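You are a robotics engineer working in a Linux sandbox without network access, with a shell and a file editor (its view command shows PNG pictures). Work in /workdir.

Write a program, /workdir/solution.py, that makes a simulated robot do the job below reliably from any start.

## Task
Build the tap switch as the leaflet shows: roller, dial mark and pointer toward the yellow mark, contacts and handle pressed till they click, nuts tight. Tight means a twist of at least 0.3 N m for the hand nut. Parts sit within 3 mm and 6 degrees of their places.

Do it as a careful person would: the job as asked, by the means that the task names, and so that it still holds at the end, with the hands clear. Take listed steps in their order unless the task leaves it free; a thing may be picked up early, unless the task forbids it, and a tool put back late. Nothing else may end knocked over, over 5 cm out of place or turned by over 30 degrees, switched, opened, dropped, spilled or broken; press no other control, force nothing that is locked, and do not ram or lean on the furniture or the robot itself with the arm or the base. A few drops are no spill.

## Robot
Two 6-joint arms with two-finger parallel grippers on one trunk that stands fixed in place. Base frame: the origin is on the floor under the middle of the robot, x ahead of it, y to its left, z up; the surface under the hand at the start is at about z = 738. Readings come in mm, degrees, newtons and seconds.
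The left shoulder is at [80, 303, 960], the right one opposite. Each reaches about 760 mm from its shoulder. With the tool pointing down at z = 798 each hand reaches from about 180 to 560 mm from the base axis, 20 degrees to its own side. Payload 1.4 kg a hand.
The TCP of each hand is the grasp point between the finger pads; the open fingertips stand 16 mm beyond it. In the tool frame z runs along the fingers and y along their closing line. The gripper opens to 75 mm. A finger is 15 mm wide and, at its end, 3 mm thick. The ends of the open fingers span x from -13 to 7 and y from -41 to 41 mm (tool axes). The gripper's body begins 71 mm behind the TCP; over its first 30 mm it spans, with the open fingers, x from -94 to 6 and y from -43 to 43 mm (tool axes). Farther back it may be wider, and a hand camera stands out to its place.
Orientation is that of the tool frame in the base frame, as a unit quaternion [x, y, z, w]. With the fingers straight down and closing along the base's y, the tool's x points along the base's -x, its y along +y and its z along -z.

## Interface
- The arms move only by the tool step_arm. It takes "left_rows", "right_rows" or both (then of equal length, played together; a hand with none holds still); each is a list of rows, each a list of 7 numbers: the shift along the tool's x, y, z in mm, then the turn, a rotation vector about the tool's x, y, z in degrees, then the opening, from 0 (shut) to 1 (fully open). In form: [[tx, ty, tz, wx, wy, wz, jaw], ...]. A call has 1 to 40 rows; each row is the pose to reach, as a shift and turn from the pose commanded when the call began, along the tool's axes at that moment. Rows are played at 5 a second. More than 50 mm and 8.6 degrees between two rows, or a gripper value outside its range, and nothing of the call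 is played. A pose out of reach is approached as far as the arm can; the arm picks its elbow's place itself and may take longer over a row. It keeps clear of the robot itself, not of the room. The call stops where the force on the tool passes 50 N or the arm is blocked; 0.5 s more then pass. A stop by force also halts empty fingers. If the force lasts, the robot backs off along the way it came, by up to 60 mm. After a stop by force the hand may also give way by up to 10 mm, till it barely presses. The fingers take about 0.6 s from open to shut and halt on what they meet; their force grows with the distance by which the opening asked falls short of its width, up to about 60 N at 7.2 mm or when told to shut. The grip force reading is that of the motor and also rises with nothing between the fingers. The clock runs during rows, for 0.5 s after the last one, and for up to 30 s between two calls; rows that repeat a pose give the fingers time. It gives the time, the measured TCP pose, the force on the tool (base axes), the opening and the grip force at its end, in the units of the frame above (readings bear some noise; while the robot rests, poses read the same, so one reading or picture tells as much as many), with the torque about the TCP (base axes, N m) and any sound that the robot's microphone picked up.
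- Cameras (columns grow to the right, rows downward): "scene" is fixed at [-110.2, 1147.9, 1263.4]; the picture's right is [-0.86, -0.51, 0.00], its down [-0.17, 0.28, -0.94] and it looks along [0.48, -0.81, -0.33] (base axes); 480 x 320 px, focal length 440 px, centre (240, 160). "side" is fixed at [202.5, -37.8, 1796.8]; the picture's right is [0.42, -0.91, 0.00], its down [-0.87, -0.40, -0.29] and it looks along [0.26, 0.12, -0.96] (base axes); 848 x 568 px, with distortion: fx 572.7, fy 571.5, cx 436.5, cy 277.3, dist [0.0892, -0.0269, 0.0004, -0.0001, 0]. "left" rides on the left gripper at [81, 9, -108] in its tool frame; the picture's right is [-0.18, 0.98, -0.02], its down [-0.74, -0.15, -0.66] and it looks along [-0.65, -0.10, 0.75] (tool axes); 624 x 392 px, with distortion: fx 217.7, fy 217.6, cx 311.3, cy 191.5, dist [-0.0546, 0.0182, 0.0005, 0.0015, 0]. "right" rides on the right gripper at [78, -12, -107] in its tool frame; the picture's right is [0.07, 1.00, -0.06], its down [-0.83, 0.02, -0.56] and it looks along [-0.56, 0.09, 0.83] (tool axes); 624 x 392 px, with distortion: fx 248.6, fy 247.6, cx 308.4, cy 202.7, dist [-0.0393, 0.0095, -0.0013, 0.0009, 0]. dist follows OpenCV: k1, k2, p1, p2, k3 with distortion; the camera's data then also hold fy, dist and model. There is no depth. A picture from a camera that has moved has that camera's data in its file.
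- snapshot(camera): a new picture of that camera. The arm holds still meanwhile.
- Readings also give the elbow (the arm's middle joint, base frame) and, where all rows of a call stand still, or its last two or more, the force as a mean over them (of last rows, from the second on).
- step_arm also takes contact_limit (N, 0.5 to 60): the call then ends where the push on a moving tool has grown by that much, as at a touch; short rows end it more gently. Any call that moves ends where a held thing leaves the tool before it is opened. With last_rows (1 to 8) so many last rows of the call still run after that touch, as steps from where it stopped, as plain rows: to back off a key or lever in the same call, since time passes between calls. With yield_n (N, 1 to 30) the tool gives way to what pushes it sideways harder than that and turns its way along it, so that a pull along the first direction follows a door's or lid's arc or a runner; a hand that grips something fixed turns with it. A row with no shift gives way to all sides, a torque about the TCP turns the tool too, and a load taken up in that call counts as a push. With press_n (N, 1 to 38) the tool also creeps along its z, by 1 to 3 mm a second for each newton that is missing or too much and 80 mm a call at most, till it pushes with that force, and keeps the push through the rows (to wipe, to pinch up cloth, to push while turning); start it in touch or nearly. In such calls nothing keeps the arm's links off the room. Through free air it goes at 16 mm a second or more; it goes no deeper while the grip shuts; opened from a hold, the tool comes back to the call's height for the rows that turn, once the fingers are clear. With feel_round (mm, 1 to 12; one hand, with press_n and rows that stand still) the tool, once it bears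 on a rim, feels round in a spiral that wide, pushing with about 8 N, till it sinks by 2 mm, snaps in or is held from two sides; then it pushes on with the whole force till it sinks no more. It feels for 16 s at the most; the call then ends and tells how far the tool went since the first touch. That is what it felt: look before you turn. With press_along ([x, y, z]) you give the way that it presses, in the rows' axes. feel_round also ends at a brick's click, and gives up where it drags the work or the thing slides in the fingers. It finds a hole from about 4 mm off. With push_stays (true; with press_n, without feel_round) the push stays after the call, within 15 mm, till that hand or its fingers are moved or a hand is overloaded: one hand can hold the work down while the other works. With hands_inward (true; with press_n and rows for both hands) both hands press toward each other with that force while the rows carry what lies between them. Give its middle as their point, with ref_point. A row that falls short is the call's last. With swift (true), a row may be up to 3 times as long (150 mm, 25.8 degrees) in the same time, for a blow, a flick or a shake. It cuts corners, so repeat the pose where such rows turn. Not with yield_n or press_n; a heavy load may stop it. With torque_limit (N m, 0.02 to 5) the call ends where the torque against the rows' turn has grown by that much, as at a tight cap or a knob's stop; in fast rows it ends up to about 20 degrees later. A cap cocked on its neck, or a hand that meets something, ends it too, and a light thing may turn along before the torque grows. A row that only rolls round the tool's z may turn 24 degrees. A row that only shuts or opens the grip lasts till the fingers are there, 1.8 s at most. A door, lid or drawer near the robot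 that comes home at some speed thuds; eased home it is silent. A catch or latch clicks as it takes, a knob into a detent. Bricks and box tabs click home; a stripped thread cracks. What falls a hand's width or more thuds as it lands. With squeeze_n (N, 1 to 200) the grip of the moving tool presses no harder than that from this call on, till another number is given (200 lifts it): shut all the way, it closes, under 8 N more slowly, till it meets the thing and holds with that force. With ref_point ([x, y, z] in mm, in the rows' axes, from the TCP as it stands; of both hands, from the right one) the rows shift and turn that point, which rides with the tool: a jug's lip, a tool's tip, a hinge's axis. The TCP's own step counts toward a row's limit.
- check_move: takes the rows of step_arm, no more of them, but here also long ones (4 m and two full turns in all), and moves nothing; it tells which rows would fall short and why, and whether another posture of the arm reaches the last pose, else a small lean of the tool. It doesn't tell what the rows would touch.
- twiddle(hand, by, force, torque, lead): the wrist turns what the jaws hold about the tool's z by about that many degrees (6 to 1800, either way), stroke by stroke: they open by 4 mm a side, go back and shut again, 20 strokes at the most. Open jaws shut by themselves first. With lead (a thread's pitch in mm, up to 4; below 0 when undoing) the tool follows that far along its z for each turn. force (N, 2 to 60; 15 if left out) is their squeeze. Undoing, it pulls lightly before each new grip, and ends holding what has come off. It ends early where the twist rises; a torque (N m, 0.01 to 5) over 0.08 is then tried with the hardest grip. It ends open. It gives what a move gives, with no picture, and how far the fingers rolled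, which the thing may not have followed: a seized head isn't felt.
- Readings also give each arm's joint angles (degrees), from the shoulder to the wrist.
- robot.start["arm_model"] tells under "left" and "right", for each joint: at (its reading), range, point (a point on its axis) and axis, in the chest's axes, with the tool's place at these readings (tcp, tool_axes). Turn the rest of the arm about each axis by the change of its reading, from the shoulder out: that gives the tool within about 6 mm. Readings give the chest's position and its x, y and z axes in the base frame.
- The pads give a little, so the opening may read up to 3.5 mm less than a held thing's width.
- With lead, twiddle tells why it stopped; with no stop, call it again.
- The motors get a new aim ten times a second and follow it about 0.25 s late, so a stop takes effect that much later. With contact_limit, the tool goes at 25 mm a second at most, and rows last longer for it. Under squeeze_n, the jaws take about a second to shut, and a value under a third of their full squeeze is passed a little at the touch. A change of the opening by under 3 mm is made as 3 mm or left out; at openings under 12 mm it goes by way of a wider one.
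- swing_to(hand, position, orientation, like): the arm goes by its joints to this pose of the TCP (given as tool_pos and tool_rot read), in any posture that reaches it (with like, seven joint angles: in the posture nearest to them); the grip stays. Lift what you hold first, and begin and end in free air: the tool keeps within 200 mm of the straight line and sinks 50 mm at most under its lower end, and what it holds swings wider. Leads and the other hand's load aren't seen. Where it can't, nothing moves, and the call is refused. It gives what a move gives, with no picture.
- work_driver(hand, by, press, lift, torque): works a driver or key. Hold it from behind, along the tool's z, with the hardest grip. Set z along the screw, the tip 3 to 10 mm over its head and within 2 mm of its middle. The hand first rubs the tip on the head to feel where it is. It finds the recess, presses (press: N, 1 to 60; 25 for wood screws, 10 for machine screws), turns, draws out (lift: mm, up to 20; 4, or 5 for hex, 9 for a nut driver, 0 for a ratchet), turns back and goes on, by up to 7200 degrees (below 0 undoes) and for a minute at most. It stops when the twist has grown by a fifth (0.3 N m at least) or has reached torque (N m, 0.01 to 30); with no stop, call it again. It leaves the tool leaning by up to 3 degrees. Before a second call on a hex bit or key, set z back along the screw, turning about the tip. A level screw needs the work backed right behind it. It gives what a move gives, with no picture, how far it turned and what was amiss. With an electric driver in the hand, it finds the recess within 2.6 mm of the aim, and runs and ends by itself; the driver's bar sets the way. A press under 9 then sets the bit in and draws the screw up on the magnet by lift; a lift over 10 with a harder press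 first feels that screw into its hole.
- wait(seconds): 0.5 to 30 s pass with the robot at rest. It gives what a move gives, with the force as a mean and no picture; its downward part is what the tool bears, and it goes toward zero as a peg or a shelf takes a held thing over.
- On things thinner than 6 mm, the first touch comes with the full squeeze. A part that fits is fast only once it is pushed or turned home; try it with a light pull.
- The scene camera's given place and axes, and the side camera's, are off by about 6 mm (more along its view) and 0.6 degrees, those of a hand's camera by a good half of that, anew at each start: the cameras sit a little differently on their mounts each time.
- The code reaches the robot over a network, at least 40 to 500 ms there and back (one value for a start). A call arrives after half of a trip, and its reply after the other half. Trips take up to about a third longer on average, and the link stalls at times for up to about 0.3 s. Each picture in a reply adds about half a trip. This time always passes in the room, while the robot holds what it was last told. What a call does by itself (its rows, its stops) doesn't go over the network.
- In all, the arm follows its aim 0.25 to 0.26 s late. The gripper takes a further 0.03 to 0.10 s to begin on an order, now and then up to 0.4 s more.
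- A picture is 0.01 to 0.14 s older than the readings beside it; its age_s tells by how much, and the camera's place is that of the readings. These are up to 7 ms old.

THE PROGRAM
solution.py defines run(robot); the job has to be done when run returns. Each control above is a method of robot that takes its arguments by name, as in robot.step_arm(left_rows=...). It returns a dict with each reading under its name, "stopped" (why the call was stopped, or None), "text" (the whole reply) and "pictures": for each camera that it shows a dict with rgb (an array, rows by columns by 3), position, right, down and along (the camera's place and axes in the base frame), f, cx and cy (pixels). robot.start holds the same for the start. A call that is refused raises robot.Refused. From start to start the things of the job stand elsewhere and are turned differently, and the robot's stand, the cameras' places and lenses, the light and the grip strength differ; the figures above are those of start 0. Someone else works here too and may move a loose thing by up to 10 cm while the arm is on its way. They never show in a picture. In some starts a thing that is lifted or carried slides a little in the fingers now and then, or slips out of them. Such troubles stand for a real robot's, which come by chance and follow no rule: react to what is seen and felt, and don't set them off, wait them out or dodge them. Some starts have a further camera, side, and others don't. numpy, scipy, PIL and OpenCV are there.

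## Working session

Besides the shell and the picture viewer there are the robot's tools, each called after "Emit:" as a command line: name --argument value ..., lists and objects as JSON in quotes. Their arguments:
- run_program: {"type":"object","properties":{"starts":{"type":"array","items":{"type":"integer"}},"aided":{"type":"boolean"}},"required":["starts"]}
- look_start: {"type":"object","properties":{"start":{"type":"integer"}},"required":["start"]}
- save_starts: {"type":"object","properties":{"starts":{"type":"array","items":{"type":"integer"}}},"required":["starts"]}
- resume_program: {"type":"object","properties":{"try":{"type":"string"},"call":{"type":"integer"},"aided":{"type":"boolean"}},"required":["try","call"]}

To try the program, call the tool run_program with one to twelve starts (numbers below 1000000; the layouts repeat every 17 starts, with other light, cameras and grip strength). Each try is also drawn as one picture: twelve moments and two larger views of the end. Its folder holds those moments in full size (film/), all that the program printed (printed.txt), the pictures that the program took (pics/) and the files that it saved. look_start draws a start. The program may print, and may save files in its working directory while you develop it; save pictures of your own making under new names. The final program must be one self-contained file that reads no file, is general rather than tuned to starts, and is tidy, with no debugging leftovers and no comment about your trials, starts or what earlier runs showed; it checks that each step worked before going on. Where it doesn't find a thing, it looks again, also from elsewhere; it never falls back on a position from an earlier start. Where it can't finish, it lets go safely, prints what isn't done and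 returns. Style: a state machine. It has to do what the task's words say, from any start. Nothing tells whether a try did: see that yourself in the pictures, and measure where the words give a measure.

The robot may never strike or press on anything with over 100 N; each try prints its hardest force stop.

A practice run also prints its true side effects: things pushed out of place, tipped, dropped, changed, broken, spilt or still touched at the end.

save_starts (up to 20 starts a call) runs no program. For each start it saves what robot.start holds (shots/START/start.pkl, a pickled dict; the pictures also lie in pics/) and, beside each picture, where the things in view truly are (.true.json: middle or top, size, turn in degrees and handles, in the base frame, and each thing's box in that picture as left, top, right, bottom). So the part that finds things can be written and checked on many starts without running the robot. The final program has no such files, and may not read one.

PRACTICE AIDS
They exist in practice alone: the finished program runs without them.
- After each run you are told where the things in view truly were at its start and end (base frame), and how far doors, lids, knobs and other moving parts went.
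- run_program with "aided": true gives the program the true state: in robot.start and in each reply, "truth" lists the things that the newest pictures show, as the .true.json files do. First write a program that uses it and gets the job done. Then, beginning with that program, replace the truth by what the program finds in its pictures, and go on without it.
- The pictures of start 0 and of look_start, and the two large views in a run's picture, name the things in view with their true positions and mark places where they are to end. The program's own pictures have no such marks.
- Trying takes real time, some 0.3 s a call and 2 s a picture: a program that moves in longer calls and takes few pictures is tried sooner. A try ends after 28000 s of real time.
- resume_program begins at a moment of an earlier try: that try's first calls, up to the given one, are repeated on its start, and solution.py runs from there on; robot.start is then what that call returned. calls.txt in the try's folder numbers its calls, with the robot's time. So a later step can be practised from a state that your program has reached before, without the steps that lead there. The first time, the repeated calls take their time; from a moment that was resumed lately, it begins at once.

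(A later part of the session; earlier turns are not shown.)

```bash
cd /workdir && cat src/f_parts.py src/g_scene.py; cat tmp/replan.py; ls runs/047_start219 runs/047_start219/st | head -80 | tr '\n' ' '
```

```text
# ---------------------------------------------------------------- the parts
# A part's frame has its origin at the foot of its bore, z up and its mark toward -y. That of the base lies on its
# top face. Sizes are nominal; the catalogue scales them.

BASE_HEIGHT, STAND_HEIGHT = 27.5, 14.0
PINS, STUDS, MARK = circle(36, 0, n=6), circle(74, 0, n=2), np.array([0.0, -54, 0])
X, _, Z = np.eye(3)
ALONG_X, ALONG_Y, ALONG_Z = rot("z", 90), np.eye(4), rot("x", 90)  # lines along which the jaws close
UPRIGHT, LYING, UPSIDE_DOWN = np.eye(4), rot("x", 90), rot("y", 180)
TIGHT = 0.3  # N m
LOBE = 45  # degrees from one lobe of a hand nut to the next
TURNS = np.arange(0, 360, 15)
STAND = Shape([prism(rectangle(-36, 36, -45, 45), -STAND_HEIGHT, 0)])  # what the dial plate first lies on

# The leaflet leans back by 30 degrees. Its frame lies in the middle of its lower edge, with x pointing behind it.
# PRINTED are places on the sheet within its nine pictures, BLANK places between them.
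LEAFLET = Shape([prism(rectangle(x, 190, -210, 210), 0, 1.73 * (x + 5)) for x in range(0, 150, 5)])
SHEET = rot("z", -90) @ rot("x", 60)
PRINTED = [(u + du, v + dv) for u in (-134, 0, 134) for v in (46, 134, 222) for du, dv in rectangle(-28, 28, -13, 12)]
BLANK = [*itertools.product((-198, -76, -60, 60, 76, 198), (46, 134, 222)),
         *itertools.product((-160, -108, -26, 26, 108, 160), (99, 184, 258))]


def base_shape():
    solids = [prism(rectangle(-90, 90, -62.5, 62.5), -7.5, 0, WARM),
              prism(rectangle(-95, 95, -67.5, 67.5), -27.5, -7.5), turned([(3.5, 0), (3.5, 18.8), (2.9, 19.8)])]
    solids += [turned([(4, 0), (4, 63.5), (3.6, 64.5)], ANY, x) for x in STUDS[:, 0]]
    solids += [turned([(2.5, 0), (2.5, 12.1), (1.7, 13.1)], None, x, y) for x, y, _ in PINS]
    loops = [flat([(-12.6, -60.4), (12.6, -60.4), (0, -41.6)], 0.2), circle(2.9, 19.8)]
    loops += [circle(4.05, 1.35, x, y) for x, y in rectangle(-80, 80, -53, 53)]
    for x, y, _ in PINS:
        loops += [circle(8.2, 0.3, x, y), circle(1.7, 13.1, x, y), circle(1.4, 0.7, 1.55 * x, 1.55 * y)]
    return Shape(solids, [(loop, LIGHT, 1) for loop in loops])


def contact_shape():
    return Shape([turned([(6.2, 0), (6.8, 0.7), (6.8, 21.5), (5.1, 23.7)], GOLD)], [(circle(2.8, -0.1), DARK, -1)])


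def rotor_shape():
    return Shape([turned([(8.2, 0), (8.2, 24.2)], WARM), prism(rectangle(-7.5, 7.5, -27.4, 7.6), 24.2, 29.3, WARM),
                  turned([(12.8, 0.3), (12.8, 21.5)], WARM, 0, -21.4), turned([(6.05, 29.3), (6.05, 55.5)], WARM),
                  prism(rectangle(-4.05, 4.05, -4.05, 4.05), 55.5, 66.5, ANY)])


def spacer_shape():
    return Shape([turned([(10.9, 0), (10.9, 43.3)], ANY)],
                 [(circle(10.9, 43.4), ANY, 1), (circle(4.5, 43.4), DARK, 1), (circle(4.5, -0.1), DARK, -1)])


def plate_shape():
    half = np.vstack([flat([(39, -17.9), (90, -17.9), (90, 17.9), (39, 17.9)], 8.05), circle(43, 8.05, n=120)[9:52]])
    marks = [(np.vstack([half, half * [-1, -1, 1]]), ANY, 1), (flat([(-13, -40.4), (13, -40.4), (0, -19)], 8), GOLD, 1)]
    marks += [(circle(r, 8, x), DARK, 1) for r, x in ((4.9, -74), (7.2, 0), (4.9, 74))]
    return Shape([turned([(43, 0), (43, 8)]), prism(rectangle(-90, 90, -17.9, 17.9), 0, 8)], marks)


def nut_shape():
    marks = [(circle(r, z), tone, side) for r, tone in ((6, LIGHT), (4, DARK)) for z, side in ((17.7, 1), (-0.1, -1))]
    return Shape([turned([(13, 0), (14.3, 1), (14.3, 16.3), (13, 17.6)], DARK)], marks)


def handle_shape():
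    pointer = [(-11, -11), (11, -11), (1.9, -28.4), (-1.9, -28.4)]
    outlines = rectangle(-7.4, 7.4, 11, 31.9), rectangle(-11, 11, -11, 11), pointer
    return Shape([prism(outline, 0, 24.2, DARK) for outline in outlines],
                 [(flat([(0, -27.2), (6.8, -3.9), (-6.8, -3.9)], 24.4), LIGHT, 1)])


@dataclass(eq=False)
class Kind:
    name: str
    model: Shape
    spot: tuple  # colour, place and radius of the patch that it is noticed by
    postures: list  # how it can rest, the usual way first
    pinches: list  # place, closing line, width and drawback of each way to hold it
    places: list = ()  # where it belongs on the base
    lead_in: float = 0.0  # how far above its place it meets its pin
    stand_off: float = 0.0  # how far above its place it stays till it is pressed or screwed down
    is_round: bool = False
    clicks: bool = False

    def rescale(self, scale):
        self.shape, self.entry, self.short = self.model.scaled(scale), scale * self.lead_in, scale * self.stand_off
        self.colour, self.patch, self.patch_radius = self.spot[0], scale * np.array(self.spot[1]), scale * self.spot[2]
        self.rests = [shift(z=R[2, 3] - apply(R, self.shape.corners)[:, 2].min()) @ R for R in self.postures]
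        self.seats = [shift(*scale * np.array(place)) for place in self.places]
        self.skin = self.shape.skin(3 + self.shape.radius / 12)
        grasps = [(shift(*scale * np.array(place)) @ line @ rot("z", flip) @ rot("y", pitch) @ shift(*-PINCH),
                   scale * width, drawback)
                  for place, line, width, drawback in self.pinches for flip in (0, 180) for pitch in TURNS]
        self.grasps, self.widths, self.drawbacks = (np.array(column) for column in zip(*grasps))

    def twins(self, T):
        """The poses that can't be told from T."""
        return T @ rot("z", TURNS if self.is_round and abs(T[2, 2]) > 0.9 else [0])


class Catalogue:
    def __init__(self):
        lines = rot("z", range(0, 180, 30))
        self.base = Kind("base", base_shape(), (warm_or_dark, (0, 0, 0), 78), [UPRIGHT],
                         [(stud + z * Z, line, 8, z / 30) for stud in STUDS for z in (24, 48) for line in lines])
        self.contact = Kind("contact", contact_shape(), (warm, (0, 0, 12), 7), [LYING, UPRIGHT, UPSIDE_DOWN],
                            [((0, 0, 16), ALONG_X, 14, 0), ((0, 0, 8), ALONG_X, 14, 1.2),
                             ((0, 0, 12), ALONG_Z, 24, 0.6)],
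                            PINS, 13.1, 1.2, is_round=True, clicks=True)
        # The pads had best lie along the flats of the rotor's square, whose corners can catch on them.
        self.rotor = Kind("rotor", rotor_shape(), (warm, (0, -16, 14), 14),
                          [UPRIGHT, rot("y", 90) @ rot("z", -10), rot("y", -90) @ rot("z", 10)],
                          [((0, 0, 44), line, 12, abs(line[0, 0] * line[0, 1])) for line in lines], [(0, 0, 0)], 24)
        self.spacer = Kind("spacer", spacer_shape(), (dim, (0, 0, 43), 4.5), [UPRIGHT, LYING],
                           [((0, 0, 30), ALONG_X, 22, 0)], STUDS, 64.5, is_round=True)
        self.plate = Kind("dial plate", plate_shape(), (warm, (0, -33, 8), 8), [shift(z=STAND_HEIGHT), UPRIGHT],
                          [((x, 0, 4), ALONG_Y, 36, abs(x) / 50 - 1) for x in (-72, -52, 52, 72)], [(0, 0, 44)], 23)
        self.nut = Kind("hand nut", nut_shape(), (dark, (0, 0, 10), 14), [UPRIGHT, LYING],
                        [((0, 0, 10), ALONG_X, 28, 0)], STUDS + 52 * Z, 12.5, 6.7, is_round=True)
        self.handle = Kind("handle", handle_shape(), (dark, (0, 6, 12), 18), [UPRIGHT, *rot("y", [90, -90])],
                           [((0, 0, 12), ALONG_X, 22, 0), ((0, 1.7, 12), ALONG_Y, 60, 1.2)],
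                           [(0, 0, 56)], 11, 1.2, clicks=True)
        self.order = [self.contact, self.rotor, self.spacer, self.plate, self.nut, self.handle]
        self.rescale(1.0)

    def rescale(self, scale):
        for kind in [self.base, *self.order]:
            kind.rescale(scale)


# ---------------------------------------------------------------- the scene

TRUNK = flat(rectangle(60, 186, -600, 600), 868)


class Calibration:
    """Finds the arms' errors, the parts' scale and the table's height from sightings of the base."""

    def __init__(self, arms):
        self.arms, self.sightings = arms, []
        self.scale, self.table = 1.0, 738.0
        self.stands = []  # x, y and turn of the base, for each place that it has stood at

    @property
    def base(self):
        x, y, turn = self.stands[-1]
        return shift(x, y, self.table + BASE_HEIGHT * self.scale) @ rot("z", turn)

    def add(self, view, found):
        seen = inverse(view.pose) @ found.pose
        seen[:3, 3] /= self.scale
        weight = np.linalg.cholesky(inverse(4 * found.doubt + spread(0.5, 0.5, 0.5, 0.15, 0.15, 0.15))).T
        self.sightings.append((view.arm, view.joints, view.rounding, seen, weight, len(self.stands) - 1))

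    def solve(self):
        groups = [[np.array(column) for column in zip(*[s[1:] for s in self.sightings if s[0] is arm])]
                  for arm in self.arms]

        def misfit(x):
            errors, (scale, table), stands = x[:36].reshape(2, -1), x[36:38], x[38:].reshape(-1, 3)
            bases = shift(stands[:, 0], stands[:, 1], table + BASE_HEIGHT * scale / 100) @ rot("z", stands[:, 2])
            parts = [((errors - ERROR_MEAN) / ERROR_SPREAD).ravel(), [(scale - 100) / 5, (table - 738) / 8]]
            parts.append((stands - self.stands).ravel() / 200)
            for arm, own, group in zip(self.arms, errors, groups):
                if group:
                    joints, rounding, seen, weight, stand = group
                    seen = seen.copy()
                    seen[:, :3, 3] *= scale / 100
                    off = difference(arm.forward(joints, own) @ rounding @ arm.eye @ seen, bases[stand])
                    off = np.einsum("nij,nj->ni", weight, off)
                    parts.append((off / (1 + (length(off)[:, None] / 5) ** 2) ** 0.25).ravel())
            return np.concatenate(parts)

        start = np.r_[self.arms[0].errors, self.arms[1].errors, 100 * self.scale, self.table, np.ravel(self.stands)]
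        x = least_squares(misfit, start, ftol=1e-5, max_nfev=30).x
        self.arms[0].errors, self.arms[1].errors = x[:36].reshape(2, -1)
        self.scale, self.table, self.stands = x[36] / 100, x[37], list(x[38:].reshape(-1, 3))


class Relief:
    """The heights of the table and of the things (shape, pose) on it, in cells of 2 mm."""
    HEADROOM = 8.0
    CELL, CORNER, SIZE = 2.0, np.array([60, -700]), np.array([440, 700])

    def __init__(self, table, things):
        self.table, self.maps = table, {0: np.full(self.SIZE, table, np.float32)}
        pieces = [apply(T, solid.corners) for shape, T in things for solid in shape.solids]
        for corners in sorted(pieces + [TRUNK], key=lambda corners: corners[:, 2].max()):
            outline = cv2.convexHull(self.cells(corners)[:, ::-1].copy())
            cv2.fillConvexPoly(self.maps[0], outline, corners[:, 2].max() + self.HEADROOM)

    def cells(self, points):
        return np.clip(np.round((points[..., :2] - self.CORNER) / self.CELL), 0, self.SIZE - 1).astype(np.int32)

    def gap(self, points, margin):
        """How far the points of each set stay above everything within the margin around them."""
        if margin not in self.maps:
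            disc = cv2.getStructuringElement(cv2.MORPH_ELLIPSE, (2 * round(margin / self.CELL) + 1,) * 2)
            self.maps[margin] = cv2.dilate(self.maps[0], disc)
        cells = self.cells(points)
        return (points[..., 2] - self.maps[margin][cells[..., 0], cells[..., 1]]).min(-1)

    def clear(self, points, margin):
        """Whether each set of points keeps the margin from all things; it may graze the table."""
        return self.gap(points, margin) > -3.5

    def room(self, points):
        """How far each point is from the nearest thing, seen from above."""
        distances = cv2.distanceTransform(np.uint8(self.maps[0] < self.table + 1), cv2.DIST_L2, 5) * self.CELL
        cells = self.cells(points)
        return distances[cells[..., 0], cells[..., 1]]
import sys,time;sys.path.insert(0,'tmp')
from reach import *
def desc(job):
    for p in job.bench.fitted(): p.fast=True
    s=job.plan();m=job.move
    if s not in (State.APPROACH,State.TOW): return s.name,0
    d=round(heading(m.outcome[:2,3]-m.part.pose[:2,3])) if isinstance(m,Nudge) else ''
    return f"{m.arm.hand[0]} {m.part.kind.name} {type(m).__name__}{d} t{m.arm.elbow_limit} {m.part.pose[:2,3].round().astype(int)}",round(float(m.cost),1)
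for run in sys.argv[1:]:
  for k in sorted(int(f.split('/')[-1][:-4]) for f in glob.glob(f'runs/{run}/st/*.pkl')):
    job=load(run,k);B=job.bench
    if not B.loose or not B.complete: continue
    R=Relief(B.table,B.fixtures[-1:])
    if min(R.room(apply(p.pose,p.kind.skin)).min() for p in B.due+[B.base] if p.pose[0,3]>500 ) >70 if any(p.pose[0,3]>500 for p in B.due+[B.base]) else True: continue
    a=desc(job);job=load(run,k);job.bench.fixtures.pop();b=desc(job)
    if a[0]!=b[0] or abs(a[1]-b[1])>.6 or 'INSP' in a[0]: print(run,k,*b,'->',*a,flush=True)
runs/047_start219: calls.txt film film.png lk notes.txt ov pics printed.txt solution.py st texts.txt  runs/047_start219/st: 122.pkl 183.pkl 196.pkl 206.pkl 216.pkl 231.pkl 242.pkl 252.pkl 265.pkl 276.pkl 286.pkl 299.pkl 310.pkl 312.pkl 322.pkl 332.pkl 346.pkl 354.pkl 362.pkl 372.pkl 385.pkl 401.pkl 420.pkl 440.pkl 449.pkl 458.pkl 462.pkl 464.pkl 466.pkl 468.pkl 470.pkl 472.pkl 474.pkl 51.pkl 61.pkl 71.pkl 
```

```bash
cd /workdir && cat src/h_bench.py src/b_shapes.py
```

```text
@dataclass(eq=False)
class Part:
    kind: Kind
    pose: np.ndarray
    seat: np.ndarray = None  # its pose on the base, once it is fitted
    fast: bool = False  # whether it has also been pressed home or tightened
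    tries: int = 0  # to make it fast
    surprises: int = 0  # how often in a row a hand has seen it away from where it was thought to lie


def patches(views, colour, z, radius, area):
    """The places (x, y) on a level where the views agree on a patch of colour, the clearest first."""
    cell = max(2.2, radius / 12)
    xs, ys = (np.arange(low - 2 * radius, high + 2 * radius, cell) for low, high in area)
    grid = np.stack(np.broadcast_arrays(xs[:, None], ys, z), -1)
    votes, total = 0.0, 0.05
    for view in views:
        pixels = view.pixels(grid)
        weight = view.shows(pixels) * np.clip(unit(view.pose[:3, 3] - grid)[..., 2] - 0.4, 0, 1)
        votes, total = votes + weight * colour(view.sample(pixels)), total + weight
    votes, n = np.float32(votes / total), int(2 * radius / cell)
    r = cell * np.hypot(*np.mgrid[-n:n + 1, -n:n + 1]) / radius
    inside, around = r <= 1, (r > 1.3) & (r <= 2)
    contrast = cv2.filter2D(votes, -1, inside / inside.sum() - around / around.sum())
    peaks = (contrast >= cv2.dilate(contrast, np.uint8(r <= 1.5))) & (contrast > 0.1)
    peaks[:n] = peaks[-n:] = peaks[:, :n] = peaks[:, -n:] = False
    return sorted(zip(grid[peaks][:, :2], contrast[peaks]), key=lambda patch: -patch[1])


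def best_views(views, shape, T):
    x, y, z = point(T, shape.middle)
    around = circle(shape.radius, z, x, y, n=8)
    return sorted(views, key=lambda view: length(view.pose[:3, 3] - (x, y, z))
                  / (0.01 + view.shows(view.pixels(around)).mean() ** 2))[:4]


class Bench:
    """What is known of the things on the table."""
    AREA = np.array([(190, 800), (-580, 580)])
    SURE, LIKELY = 0.5, 0.27  # share of its contours that a thing has to show anywhere, and where it is expected
    EXACT = 0.68  # share of its contours that the base shows if its pose is just right

    def __init__(self, arms):
        self.calibration, self.kinds = Calibration(arms), Catalogue()
        self.base, self.parts, self.fixtures = None, [], []
        self.base_moved = False

    @property
    def table(self):
        return self.calibration.table

    def things(self, without=()):
        known = [part for part in [self.base, *self.parts] if part and part not in without]
        return [(part.kind.shape, part.pose if part.seat is None else self.base.pose @ part.seat) for part in known]

    def relief(self, without=(), extra=()):
        return Relief(self.table, [*self.things(without), *self.fixtures, *extra])

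    def fitted(self, kind=None):
        return [part for part in self.parts if part.seat is not None and kind in (None, part.kind)]

    @property
    def loose(self):
        return [part for part in self.parts if part.seat is None]

    @property
    def due(self):
        """The loose parts whose turn comes first."""
        kind = min((part.kind for part in self.loose), key=self.kinds.order.index)
        return [part for part in self.loose if part.kind is kind]

    def riders(self, T):
        """The fitted parts as they would stand if the base had a pose."""
        return [(part.kind.shape, T @ part.seat) for part in self.fitted()]

    def missing(self, kind):
        return len(kind.seats) - sum(part.kind is kind for part in self.parts)

    @property
    def complete(self):
        return not any(map(self.missing, self.kinds.order))

    def occupied(self, p):
        return any(shape.hides(point(inverse(T), [*p[:2], self.table])[None], point(inverse(T), [*p[:2], 1200]), 2)[0]
                   for shape, T in self.things())

    def locate(self, part, views, slack, turn=12, enough=SURE):
        """Refines a resting part's pose, which may be so many mm and degrees off, and tells how well it shows."""
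        T, shape, screens = part.pose, part.kind.shape, self.things([part])
        # The height is told from the size only for a big thing, or where the arm is so stretched that it sags.
        sagging = len(views) == 1 and views[0].joints[2] < 55
        rise, tilt = (4, 0.7) if shape.is_big else (7, 0.7) if sagging else (0.7 * len(views), 0.2)
        doubt, scores, shares = spread(slack, slack, rise, tilt, tilt, turn), [0.0], [0.05]
        for view in views:
            slide = 2 * np.sqrt(doubt[0, 0] + doubt[1, 1]) * view.focal[0] / length(view.pose[:3, 3] - T[:3, 3])
            found = fit(view, shape, T, doubt, screens, int(np.clip(slide, 3, 36)))
            if shape.is_big and found.score < self.EXACT:  # it may lie aslant on something
                aslant = fit(view, shape, found.pose, doubt + spread(2, 2, 2, 6, 6, 0), screens, 4)
                found = aslant if aslant.score > max(found.score + 0.12, self.SURE) else found
            scores.append(found.score), shares.append(found.share ** 2)
            if found.score > enough:
                T, doubt = found.pose, 2 * found.doubt + spread(1.5, 1.5, 1, 0.05, 0.05, 1)
        rise = 0 if shape.is_big else T[2, 3] - part.pose[2, 3]
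        if part.kind is self.kinds.contact and self.bore_shows(T, views, screens) < 0:
            T = T @ shift(z=2 * shape.middle[2]) @ UPSIDE_DOWN
        return Fit(shift(z=-rise) @ T, doubt, np.average(scores, weights=shares), np.sqrt(max(shares)), rise)

    def sight_base(self, view):
        """The base's pose as one view has it, which makes up for the arm's errors in that posture."""
        shape, T = self.kinds.base.shape, self.base.pose
        others = self.things([self.base, *self.fitted()])

        def fit_from(guess, slide):
            return fit(view, shape, guess, spread(4, 4, 3, 0.5, 0.5, 2), others + self.riders(guess), slide)

        found = fit_from(T, 12)
        if found.score < self.EXACT:
            turns = rot("z", range(-15, 16, 5))
            found = best_fit([found, *(fit_from(fit_from(guess, 24).pose, 0) for guess in T @ turns)])
        off = difference(found.pose, T)
        if found.score > self.EXACT and (length(off[:2]) > 5 or abs(off[5]) > 2):  # it has slid
            self.base.pose = nudged(T, off * (1, 1, 0, 0, 0, 1))
        return found

    def shows_seated(self, part, view):
        home = shift(z=part.kind.short) @ self.sight_base(view).pose @ part.seat
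        found = fit(view, part.kind.shape, home, spread(0.4, 0.4, 6, 0.5, 0.5, 3), self.things([part]), 12)
        note("seated", part.kind.name, found.score * 100, found.share * 100, difference(found.pose, home), view=view, items=[(part.kind.shape, found.pose)], loud=1)
        return found.score > self.LIKELY and abs(found.pose[2, 3] - home[2, 3]) < 5

    def bore_shows(self, T, views, screens):
        """Above 0 if a contact's dark bore is at the end where the pose has it, below 0 if it is at the other."""
        evidence, half = 0.0, self.kinds.contact.shape.middle[2]
        for view in views:
            eye = view.pose[:3, 3]
            facing = unit(point(inverse(T), eye) - half * Z)[2]
            z = half * (1 + np.sign(facing))
            rings = np.vstack([circle(1, z, n=10), circle(4.4, z, n=10)])
            points = apply(T, rings)
            hidden = any(s.hides(apply(inverse(S), points), point(inverse(S), eye), 0).any() for s, S in screens)
            if abs(facing) > 0.25 + 0.3 / len(views) and view.shows(view.pixels(points)).all() and not hidden:
                green = view.sample(view.pixels(apply(T @ shift(*np.mgrid[-2:3, -2:3].reshape(2, -1)), rings)))[..., 1]
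                darkest = (green[:, :10].mean(1) / (np.percentile(green[:, 10:], 20, axis=1) + 1e-3)).min()
                evidence += np.clip(darkest - 0.69, -0.35, 0.2) * facing ** 3 / length(eye - points[0]) ** 2
        return evidence

    def guesses(self, kind, rest, place, views, slack):
        """The likeliest poses of a kind that rests in a given way with its patch at a place, and its best views."""
        patch = point(rest, kind.patch)
        turns = [0] if len(kind.twins(rest)) > 1 else np.arange(0, 360, 10 if kind.shape.is_big else 22.5)
        guesses = shift(*place, self.table) @ rot("z", turns) @ shift(*-patch[:2]) @ rest
        views = best_views(views, kind.shape, guesses[0])
        reach = int(slack * views[0].focal[0] / length(views[0].pose[:3, 3] - guesses[0, :3, 3])) + 2
        outlines = [Outline(views[0], kind.shape, T, most=120) for T in guesses]
        matches = np.array([o.best_slide(reach)[1] if len(o.points) > 5 else 0 for o in outlines])
        return guesses[np.argsort(-matches)[:3]], views

    def matches(self, kind, views, area, slack, count):
        """Merits and poses of what looks like a kind, the best first. Odd rests are tried only if need be."""
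        matches = []
        for i, rest in enumerate(kind.rests):
            places = patches(views, kind.colour, self.table + point(rest, kind.patch)[2], kind.patch_radius, area)
            for place, contrast in itertools.islice((p for p in places if not self.occupied(p[0])), count + 9):
                if sum(merit > 0.95 for merit, _ in matches) < count:
                    guesses, nearest = self.guesses(kind, rest, place, views, slack)
                    found = best_fit(self.locate(Part(kind, T), nearest, slack) for T in guesses)
                    matches.append((found.score + 0.4 * min(contrast, 0.7) - 0.1 * (i > 0), found.pose))
            if sum(merit > 0.85 for merit, _ in matches) >= count:
                break
        note(kind.name, [(round(m, 2), T[:3, 3].round(), round(T[2, 2], 1)) for m, T in sorted(matches, key=lambda m: -m[0])[:count + 2]])
        return sorted(matches, key=lambda match: -match[0])

    def refresh(self, views):
        """Follows loose parts that have shifted a little, and forgets those that are gone from their places."""
        for part in self.loose:
            found = self.locate(part, best_views(views, part.kind.shape, part.pose), 7)
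            note("refresh", part.kind.name, found.score * 100, found.share * 100, difference(found.pose, part.pose)) if found.share > 0.9 and (found.score < 0.5 or length(found.pose[:3, 3] - part.pose[:3, 3]) > 8) else 0
            if found.score > self.SURE:
                part.pose = found.pose
            elif found.score < self.LIKELY and found.share > 0.9:
                self.parts.remove(part)

    def discover(self, views, area=AREA):
        """Adds the missing parts that the views show, and gives the places of the best doubtful matches."""
        doubtful = {}
        self.refresh(views)
        for kind in sorted(self.kinds.order, key=lambda kind: -kind.shape.radius) * 2:
            slack = 3 + min(kind.shape.radius / 5, 8)
            for merit, T in self.matches(kind, views, area, slack, self.missing(kind)) if self.missing(kind) else ():
                if self.missing(kind) and not self.occupied(point(T, kind.shape.middle)):
                    if merit > 0.72:
                        self.parts.append(Part(kind, T))
                    else:
                        doubtful.setdefault(kind, T[:3, 3])
        return [place for kind, place in doubtful.items() if self.missing(kind)]

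    def discover_base(self, views):
        """Finds the base roughly, in views whose poses may still be some degrees off."""
        kind, plate = self.kinds.base, self.kinds.plate
        mark = point(plate.seats[0], plate.patch) if self.fitted(plate) else MARK * self.calibration.scale
        top = self.table + BASE_HEIGHT
        places = [place for place, _ in patches(views, kind.colour, top, kind.patch_radius, self.AREA)]
        for place in ([self.base.pose[:2, 3]] if self.base else []) + places[:4]:
            for view in self.guesses(kind, kind.rests[0], place, views, 0)[1]:
                found = best_fit(fit(view, kind.shape, T, spread(30, 30, 20, 4, 4, 6), (), 40, (8, 5, 3, 1.5))
                                 for T in self.guesses(kind, kind.rests[0], place, [view], 40)[0])
                found = fit(view, kind.shape, found.pose, spread(5, 5, 5, 1, 1, 1), self.riders(found.pose))
                either_way = found.pose @ rot("z", [0, 180])
                marks = view.pixels(point(either_way, mark))
                yellow = view.sample(marks) @ (0, 1, -1)
                note("base", place, found.score * 100, found.pose[:3, 3], yellow * 100, view.shows(marks))
                if found.score > self.SURE and view.shows(marks).all() and np.ptp(yellow) > 0.15:
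                    self.base = Part(kind, either_way[yellow.argmax()])
                    return True
        return False

    def discover_leaflet(self, views):
        """Adds the leaflet to the fixtures, where the views best show its nine pictures and the blank between them."""
        sheet = apply(SHEET, flat(PRINTED + BLANK, 0))
        guesses = np.mgrid[600:841:20, -360:361:15, -21:22:7, 95:106:10].reshape(4, -1).T  # x, y, turn, size in %
        for step in 1, 0.6, 0.3, 0.15, 0:
            poses = shift(*guesses.T[:2], self.table) @ rot("z", guesses[:, 2])
            points, votes, total = apply(poses, guesses[:, 3, None, None] / 100 * sheet), 0.0, 0.5
            for view in views:
                pixels = view.pixels(points)
                votes, total = votes + view.shows(pixels) * view.sample(pixels).min(-1), total + view.shows(pixels)
            printed, blank = np.hsplit(votes / total, [len(PRINTED)])
            contrast = blank.mean(1) - blank.std(1) - printed.mean(1)
            best = contrast.argmax()
            found = LEAFLET.scaled(guesses[best, 3] / 100), poses[best]
            note("leaflet", guesses[best], contrast[best] * 100) if step in (0, 1) else 0
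            guesses = guesses[best] + step * (np.mgrid[:5, :5, :5, :5].reshape(4, -1).T - 2) * (10, 10, 4, 4)
        if contrast[best] > 0.08:
            self.fixtures.append(found)

    def calibrate(self, views):
        """Learns from views of the base where it now stands, and corrects their poses."""
        calibration, earlier, table = self.calibration, len(self.calibration.sightings), self.table
        calibration.stands.append(np.r_[self.base.pose[:2, 3], heading(self.base.pose[:2, 0])])
        for slide, reaches in (36, (8, 5, 3, 1.5)), (0, (4, 2.5, 1.5)):
            del calibration.sightings[earlier:]
            for view in views:
                found = fit(view, self.kinds.base.shape, calibration.base, spread(20, 20, 20, 4, 4, 4),
                            self.things([self.base]), slide, reaches)
                if found.score > self.SURE and found.share > (0.22 if self.fitted(self.kinds.plate) else 0.4):
                    calibration.add(view, found)
            calibration.solve()
            self.kinds.rescale(calibration.scale)
            for view in views:
                view.pose = view.arm.forward(view.joints, view.arm.errors) @ view.rounding @ view.arm.eye
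        self.base.pose, self.base_moved = calibration.base, False
        for part in self.loose:
            part.pose = shift(z=self.table - table) @ part.pose
        note("calibrated", len(views), len(calibration.sightings) - earlier, round(calibration.scale * 100, 1), calibration.table, calibration.stands[-1], *[a.errors for a in calibration.arms])


# ---------------------------------------------------------------- shapes

# How the inside of a contour differs from its outside, as weights on red, green, blue and yellowness.
LIGHT, DARK, WARM, GOLD, ANY = range(5)
TONES = np.array([[1, 0, 0, 0], [0, -1, 0, 0], [1, 0, -1, 0], [0.15, 0.4, -0.75, 0.4], [0, 0, 0, 0]], np.float32)


def circle(r, z, x=0.0, y=0.0, n=40):
    a = np.arange(n) * 2 * np.pi / n
    return np.column_stack([x + r * np.cos(a), y + r * np.sin(a), np.full(n, z)])


def flat(corners, z):
    return np.column_stack([corners, np.full(len(corners), z)]).astype(float)


def rectangle(x0, x1, y0, y1):
    return [(x0, y0), (x1, y0), (x1, y1), (x0, y1)]


class Solid:
    """A convex piece. Its outline is looked for in pictures if it has a tone."""

    def __init__(self, corners, tone=None, rough=None):
        self.corners, self.tone = np.asarray(corners, float), tone
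        self.rough = self.corners if rough is None else rough
        self.planes = np.unique(ConvexHull(self.rough).equations.round(5), axis=0)
        self.middle = (self.corners.min(0) + self.corners.max(0)) / 2
        self.radius = length(self.corners - self.middle).max()

    def skin(self, step):
        """Points about a step apart on the surface."""
        n = int(4 * self.radius / step) + 1
        mix = np.array([(i, j, n - i - j) for i in range(n + 1) for j in range(n + 1 - i)]) / n
        points = np.vstack([self.corners, *(mix @ self.corners[ConvexHull(self.corners).simplices])])
        return points[np.unique(np.round(points / step), axis=0, return_index=True)[1]]

    def hides(self, points, eye, margin):
        """Whether the lines from the points to the eye pass through the piece, grown by the margin."""
        at = points @ self.planes[:, :3].T + self.planes[:, 3] - margin
        rate = (eye - points) @ self.planes[:, :3].T + 1e-9
        enter = np.where(rate < 0, -at / rate, 0).max(1)
        leave = np.where(rate > 0, -at / rate, 1).min(1)
        return np.maximum(enter, 0) < np.minimum(leave, 1)

    def silhouette(self, eye):
        """The corners that outline the piece, counter-clockwise as the eye sees them."""
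        w = unit(eye - self.middle)
        u = unit(np.cross([0.36, 0.8, 0.48], w))
        rays = (self.corners - eye) @ np.array([u, np.cross(w, u), -w]).T
        seen = (1000 * rays[:, :2] / np.maximum(rays[:, 2:], 1)).astype(np.float32)
        return self.corners[cv2.convexHull(seen, returnPoints=False)[:, 0]]


def turned(profile, tone=None, x=0.0, y=0.0):
    """A round piece from (radius, height) pairs."""
    fine, rough = (np.vstack([circle(r, z, x, y, n) for r, z in profile]) for n in (40, 14))
    return Solid(fine, tone, rough)


def prism(corners, z0, z1, tone=None):
    return Solid(np.vstack([flat(corners, z0), flat(corners, z1)]), tone)


def along_loop(loop, step):
    """Evenly spaced points of a closed line, and its direction at each."""
    sides = np.roll(loop, -1, 0) - loop
    ends = np.cumsum(length(sides))
    count = max(6, int(ends[-1] / step))
    way = (np.arange(count) + 0.5) * ends[-1] / count
    i = np.searchsorted(ends, way)
    tangents = unit(sides[i])
    return loop[i] + sides[i] - tangents * (ends[i] - way)[:, None], tangents


class Shape:
    """Convex pieces, and marks on their level faces as (loop, tone, side): side 1 faces up, -1 down."""

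    def __init__(self, solids, marks=()):
        self.solids, self.marks = list(solids), list(marks)
        self.corners = np.vstack([s.corners for s in self.solids])
        self.middle = (self.corners.min(0) + self.corners.max(0)) / 2
        self.radius = length(self.corners - self.middle).max()
        self.is_big = self.radius > 60

    def scaled(self, scale):
        return Shape([Solid(scale * s.corners, s.tone, scale * s.rough) for s in self.solids],
                     [(scale * loop, tone, side) for loop, tone, side in self.marks])

    def skin(self, step):
        return np.vstack([s.skin(step) for s in self.solids])

    def hides(self, points, eye, margin):
        if not np.any(length(np.cross(unit(points - eye), self.middle - eye)) < self.radius + margin):
            return np.zeros(len(points), bool)
        return np.any([s.hides(points, eye, margin) for s in self.solids], 0)

    def contours(self, eye, step):
        """Points, directions and tones of the contours that the eye can see."""
        loops = [(s.silhouette(eye), s.tone, i) for i, s in enumerate(self.solids) if s.tone is not None]
        loops += [(loop[::side], tone, -1) for loop, tone, side in self.marks
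                  if side * unit(eye - loop[0])[2] > 0.2]
        if not loops:
            return np.zeros((0, 3)), np.zeros((0, 3)), np.zeros(0, int)
        samples = [along_loop(loop, step) for loop, _, _ in loops]
        points, tangents = (np.vstack(column) for column in zip(*samples))
        counts = [len(p) for p, _ in samples]
        tones, owner = (np.repeat([loop[k] for loop in loops], counts) for k in (1, 2))
        lifted = points + 0.6 * unit(eye - points)
        seen = np.ones(len(points), bool)
        for i, solid in enumerate(self.solids):
            near = length(np.cross(unit(points - eye), solid.middle - eye)) < solid.radius
            near = np.flatnonzero(near & seen & (owner != i))
            alike = (tones[near] == solid.tone) & (owner[near] >= 0)
            start = np.where(alike[:, None], 2 * points[near] - eye, lifted[near])
            seen[near] = ~solid.hides(start, eye, 0.0)
        return points[seen], tangents[seen], tones[seen]
```

```bash
cd /workdir && cat src/e_arm.py src/c_kinematics.py; ./ov.py 047_start219 75 76; ls runs/047_start219/pics | tail -12
```

```text
# ---------------------------------------------------------------- an arm

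FULL_OPENING = 75.0
FINGERTIP = 14.5  # how far the shut fingers reach beyond the tool's origin
HAULING_LIFTS = np.array([6.0, 14.0])  # N, the least and the most that the hand bears of a load that it drags
PUSHES = 16, 28, 38, 44  # N, tried in turn on a part that has to click
FRICTION_LAG = np.array([0.1, 0.28, 0.08, 0.1, 0.12, 0.12])  # degrees by which a moving joint trails
# How far the mount, the joints and the tool tend to be, and may be, from where the motors reckon them.
ERROR_MEAN = np.r_[0, 0, 0, 0, -1.1, 0, 0, 1.75, 0, 0, 0, 0, 1.3, 0, -0.3, 0, -0.1, 0]
ERROR_SPREAD = np.r_[6, 6, 4, 0.4, 0.5, 0.5, 0.3, 0.5, 0.6, 3, 2, 2.5, 1, 0.8, 1.5, 0.25, 0.25, 0.25]


class Setback(Exception):
    """A step did not work and has to be planned anew."""


@lru_cache(64)
def gripper(width):
    heel, knuckle, root = (-67.9, 2.1, -58), (5.8, 7.5, -12.5), (6.1, 2.1, -53.4)
    tip = [(5.6, 0.1, 14.5), (-7, 0.1, 14.3), (5.6, 2.8, 14.5), knuckle, root, heel]
    back = [(5.8, 1, -12.5), knuckle, (6.1, 24.4, -53.4), root, (-30, 6, -58)]
    fingers = [Solid((np.array(piece) + (0, width / 2, 0)) * (1, side, 1), DARK)
               for side in (1, -1) for piece in (tip, back)]
    span = width / 2 + 28
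    sliders = [prism(rectangle(-30, 9, -span, span), -75, -51), prism(rectangle(-94, -30, -span, span), -75, -56)]
    body = [prism(rectangle(-94, 9, -45, 45), -101, -64), turned([(32, -101), (32, -140)], x=-44)]
    return Shape(fingers + sliders + body)


class Arm:
    """An arm with its camera. Poses are true ones; `errors` tells how the motors' readings differ from them."""

    def __init__(self, robot, hand):
        self.robot, self.hand, self.side = robot, hand, 1 if hand == "left" else -1
        self.mount = shift(*robot.start["chest position"]) @ shift(60, 300 * self.side)
        self.errors, self.heard = ERROR_MEAN, ""
        self.take(robot.start)
        self.aim, self.jaw = self.reading, FULL_OPENING
        self.elbow_limit = ELBOW_LIMITS[0]
        self.partner = None
        self.mishaps = []  # tool poses of moves that went wrong
        self.adrift = True  # the robot's own aim may differ from self.aim
        self.eye = inverse(self.reading) @ View(robot.start["pictures"][hand]).pose

    def take(self, reply):
        q, side = reply[f"{self.hand}_joint angles"], self.side
        self.joints = np.array([-side * q[0], q[1], q[3], q[4], side * (q[5] - 90), -side * q[6]])
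        turn = Rotation.from_quat(reply[f"{self.hand}_tool_rot"]).as_matrix()
        self.reading = pose(reply[f"{self.hand}_tool_pos"], turn)
        self.rounding = inverse(chain(self.mount, self.joints)[-1]) @ self.reading
        self.width = reply[f"{self.hand}_width"]
        self.twist, self.load = reply[f"{self.hand}_ft_torque"][2], -reply[f"{self.hand}_wrist_force"][2]
        self.heard += str(reply.get("heard", ""))
        return reply

    def forward(self, joints, errors):
        return chain(nudged(self.mount, errors[:6]), joints + errors[6:12])[-1] @ nudged(np.eye(4), errors[12:])

    @property
    def pose(self):
        return self.forward(self.joints, self.errors) @ self.rounding

    @property
    def strain(self):
        """How many degrees each joint trails its command."""
        return solve_joints(self.mount, self.aim) - self.joints

    @property
    def may_stretch(self):
        return self.elbow_limit == ELBOW_LIMITS[-1]

    def solve(self, T):
        """Motor angles for tool poses, and how many degrees they keep from their limits (below 0: out of reach)."""
        flange = T @ inverse(nudged(np.eye(4), self.errors[12:]))
        true = solve_joints(nudged(self.mount, self.errors[:6]), flange)
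        joints, low = true - self.errors[6:12], np.r_[JOINT_LOW[:2], self.elbow_limit, JOINT_LOW[3:]]
        return joints, np.minimum(np.minimum(true, joints) - low, JOINT_HIGH - joints).min(-1)

    @lru_cache(64)
    def cloud(self, width, step=16):
        """Points on the gripper and its camera."""
        camera = Solid(self.eye[:3, 3] + 20 * unit(np.array(list(itertools.product((-1, 0, 1), repeat=3)))))
        solids = gripper(min(width, FULL_OPENING)).solids[:-1] + [camera]
        return np.vstack([solid.skin(step if solid.tone else 1.5 * step) for solid in solids])

    def play(self, aims, **options):
        """Commands poses, as the motors reckon them, one row each; steps that are too long are divided."""
        rows = [self.aim]
        for aim in aims:
            step = difference(aim, rows[-1])
            rows += list(between(rows[-1], aim, int(max(length(step[:3]) / 48, length(step[3:]) / 8.4)) + 1))
        for i in range(1, len(rows), 40):
            batch = np.array(rows[i:i + 40])
            steps = difference(inverse(self.aim) @ batch, np.eye(4))
            table = np.column_stack([steps, np.full(len(steps), self.jaw / FULL_OPENING)]).round(4).tolist()
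            reply = self.take(self.robot.step_arm(**{f"{self.hand}_rows": table}, **options))
            fell_short, self.aim = "out of reach" in reply["text"], batch[-1]
            if reply["stopped"] or fell_short:  # both arms are then told to stay where they are
                for arm in self, self.partner:
                    arm.take(reply)
                    arm.aim, arm.adrift = arm.reading, True
            if fell_short:
                raise Setback(f"the {self.hand} arm fell short of its aim")
            if "left the tool" in reply["text"] and not self.jaw:
                raise Setback(f"the {self.hand} hand lost its hold")
            if reply["stopped"]:
                break
        return reply

    def follow(self, poses, force=(0, 0, 0), trim=0.0, **options):
        """Moves through poses, leading the soft joints so that the tool also exerts the force (N)."""
        targets = self.solve(np.array(poses))[0]
        aims, lead = pushing(self.mount, targets, force) + trim, np.zeros(6)
        for aim, step in zip(aims, np.diff([self.joints, *targets], axis=0)):
            lead = np.clip(lead + 2 * step, -FRICTION_LAG, FRICTION_LAG)
            aim += lead
        return self.play(chain(self.mount, np.clip(aims, JOINT_LOW, JOINT_HIGH))[-1], **options)

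    def line(self, T, speed=100, **options):
        """Moves straight to a pose at so many mm a second."""
        count = int(length(T[:3, 3] - self.pose[:3, 3]) * 5 / speed) + 1
        return self.follow([*between(self.pose, T, count), T], **options)

    def travel(self, T, relief, load=(), clearance=22):
        """Moves to a pose, rising only as far as the things on the way demand. The load is points on the tool."""
        self.relax()
        start, end = self.solve(self.pose)[0], np.clip(self.solve(T)[0], JOINT_LOW, JOINT_HIGH)
        count = int(max(abs(end - start).max() / 7, length(T[:3, 3] - self.pose[:3, 3]) / 35)) + 2
        way = self.forward(np.linspace(start, end, count), self.errors)
        cloud = np.vstack([self.cloud(round(max(self.jaw, self.width))), np.reshape(load, (-1, 3))])
        needed = np.pad(np.maximum(clearance - relief.gap(apply(way, cloud), 20), 0), 1, "edge")
        way = shift(z=np.max([needed[:-2], needed[1:-1], needed[2:]], 0)) @ way
        up, down = (int(length(A[:3, 3] - B[:3, 3]) / 22) + 1 for A, B in ((self.pose, way[0]), (way[-1], T)))
        reply = self.follow([*between(self.pose, way[0], up), *way, *between(way[-1], T, down + 1), T])
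        if reply["stopped"]:
            raise Setback(f"the {self.hand} arm was stopped: {reply['stopped']}")

    def settle(self, T, tolerance, tries=4):
        """Corrects what friction has left between the tool and a pose."""
        trim = np.zeros(6)
        for _ in range(tries):
            if length((T[:3, 3] - self.pose[:3, 3]) / tolerance) < 1:
                break
            trim += 0.5 * (self.solve(T)[0] - self.solve(self.pose)[0])
            self.follow([T], trim=np.clip(trim, -1.5, 1.5))

    def lower(self, home):
        """Sinks toward a pose in steps till it is there or held up, and tells how far above it the tool stays."""
        while True:
            aim = max(self.pose[2, 3] - home[2, 3] - 11, -3)
            self.line(shift(z=aim) @ home, 25)
            height = self.pose[2, 3] - home[2, 3]
            note("lower", aim, difference(self.pose, home))
            if aim == -3 or height > aim + 4:
                return height

    def rub(self, T, reach):
        """Slides to and fro through a pose under a light push, each time in another direction."""
        t = np.linspace(0, np.pi, 37)[1:]
        swing = reach * np.sin(6 * t)
        self.follow([*shift(swing * np.cos(t), swing * np.sin(t)) @ T, T], (0, 0, -2))

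    def haul(self, poses):
        """Drags a half-lifted load through poses in short steps. At each, the force grows till the tool catches up."""
        counts = np.int32(length(np.diff(point(poses, PINCH), axis=0)) / 10) + 1
        steps, force = [poses[0], *itertools.chain(*map(between, poses, poses[1:], counts))], np.zeros(3)
        for _ in range(10 + 4 * len(steps)):
            self.follow(steps[:1], force)
            lag = point(steps[0] - self.pose, PINCH)
            note("leg", force, -lag, spy(self), wrap(heading((steps[0] @ inverse(poses[0]))[:2, 0])))
            growth = *0.2 * lag[:2], np.clip(0.5 * lag[2], *0.3 * (HAULING_LIFTS - self.load))
            force, before = np.clip(force + np.clip(growth, -2, 2), -25, 25), force
            if length(force - before) < 1.2:
                del steps[0]
            if not steps or length(lag / (20, 20, 9)) > 1:  # it is there, or stuck, or has slid in the fingers
                break
        self.play(between(self.aim, self.reading, 5))

    def press_home(self):
        """Builds up a push where the tool stands and takes it off again, harder each time, till something clicks."""
        ramp = np.outer([0.2, 0.4, 0.6, 0.8, 1, 1, 1, 1, 0.7, 0.4, 0.1, 0], (0, 0, -1))
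        for force in PUSHES:
            if "snap" not in self.heard:
                with contextlib.suppress(Setback):  # near its trunk the robot may not command the whole push
                    self.follow([self.pose] * len(ramp), force * ramp)
                self.relax()
                note("pressed", force, self.pose[:3, 3], self.heard)
        return "snap" in self.heard

    def relax(self):
        """Commands the present pose outright, so that the aim is known again after the robot has moved by itself."""
        if self.adrift:
            self.aim = self.reading
            position, turn = self.aim[:3, 3].tolist(), Rotation.from_matrix(self.aim[:3, :3]).as_quat().tolist()
            with contextlib.suppress(self.robot.Refused):
                self.take(self.robot.swing_to(hand=self.hand, position=position, orientation=turn))
                self.adrift = False

    def grip(self, opening, **options):
        self.jaw = min(opening, FULL_OPENING)
        return self.play([self.aim] * 2, **options)

    def look(self, table):
        view = View(self.robot.snapshot(camera=self.hand)["pictures"][self.hand])
        view.arm, view.joints, view.rounding = self, self.joints, self.rounding
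        view.pose = self.pose @ self.eye
        view.free = 1 - view.stencil(gripper(round(self.width)), self.pose, 2)
        view.balance(table)
        return view

    def find_eye(self, table):
        """Finds the camera's true place on the hand from the fingers' outline."""
        self.grip(50)
        view = self.look(table)
        view.free[:] = 1
        found = fit(view, gripper(self.width), self.pose, spread(4, 4, 4, 0.35, 0.35, 0.35), (), 22, (6, 4, 2.5, 1.5))
        if found.score > 0.5:
            self.eye = inverse(found.pose) @ view.pose
        return found.score > 0.5


# ---------------------------------------------------------------- kinematics

DOWN = rot("y", 180)
PINCH = np.array([0.0, 0.0, 11.0])  # where the pads hold, in the tool's frame
JOINT_AXES = "zyyyzx"
LINKS = [shift(20) @ rot("y", -90), shift(264), shift(245, 0, 60), shift(74), shift(),
         shift(166.3, 0, -44) @ rot("y", 90)]
JOINT_LOW = np.array([-145.0, -88, 18, -88, -88, -118])
JOINT_HIGH = np.array([145.0, 118, 175, 88, 88, 118])
ELBOW_LIMITS = 42, 30, 22  # tried in turn: the straighter the elbow, the less reliable the readings
STIFFNESS = np.array([80.0, 80, 80, 40, 10, 10]) * 1000 * np.pi / 180  # N mm per degree


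def chain(root, joints):
    """The frames of the six joints and of the tool."""
    frames = [root + np.zeros(np.shape(joints)[:-1] + (4, 4))]
    for i, (axis, link) in enumerate(zip(JOINT_AXES, LINKS)):
        frames.append(frames[-1] @ rot(axis, np.asarray(joints)[..., i]) @ link)
    return frames


def pushing(root, joints, force):
    """The commands with which the soft joints, at each row of angles, make the fingers exert a force (N)."""
    frames = np.array(chain(root, joints))
    axes = np.array([frame[:, :3, "xyz".index(axis)] for frame, axis in zip(frames, JOINT_AXES)])
    torques = (np.cross(axes, point(frames[-1], PINCH) - frames[:6, :, :3, 3]) * force).sum(-1)
    return joints + torques.T / STIFFNESS


def solve_joints(root, T):
    """Joint angles for tool poses; for a pose that is too far the elbow comes out straight."""
    T = inverse(root) @ T
    wrist = point(T, (-44, 0, -166.3))
    azimuth = heading(wrist)
    local = rot("z", -azimuth) @ T
    z = local[..., :3, 2]
    yaw, pitch = np.degrees(np.arcsin(np.clip(z[..., 1], -1, 1))), np.arctan2(-z[..., 2], z[..., 0])
    roll = heading((rot("z", -yaw) @ rot("y", -np.degrees(pitch)) @ local)[..., 1:3, 1])
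    out, up = length(wrist[..., :2]) - 20 - 74 * np.cos(pitch), wrist[..., 2] + 74 * np.sin(pitch)
    upper, fore, crank = 264, np.hypot(245, 60), np.arctan2(60, 245)
    bend = np.arccos(np.clip((out ** 2 + up ** 2 - upper ** 2 - fore ** 2) / (2 * upper * fore), -1, 1))
    shoulder = np.arctan2(out, up) - np.arctan2(fore * np.sin(bend), upper + fore * np.cos(bend))
    elbow = bend + crank
    return np.stack([azimuth, *np.degrees([shoulder, elbow, pitch + np.pi / 2 - shoulder - elbow]), yaw, roll], -1)
514_right.json
514_right.png
516_right.json
516_right.png
518_right.json
518_right.png
520_right.json
520_right.png
522_right.json
522_right.png
524_right.json
524_right.png
```

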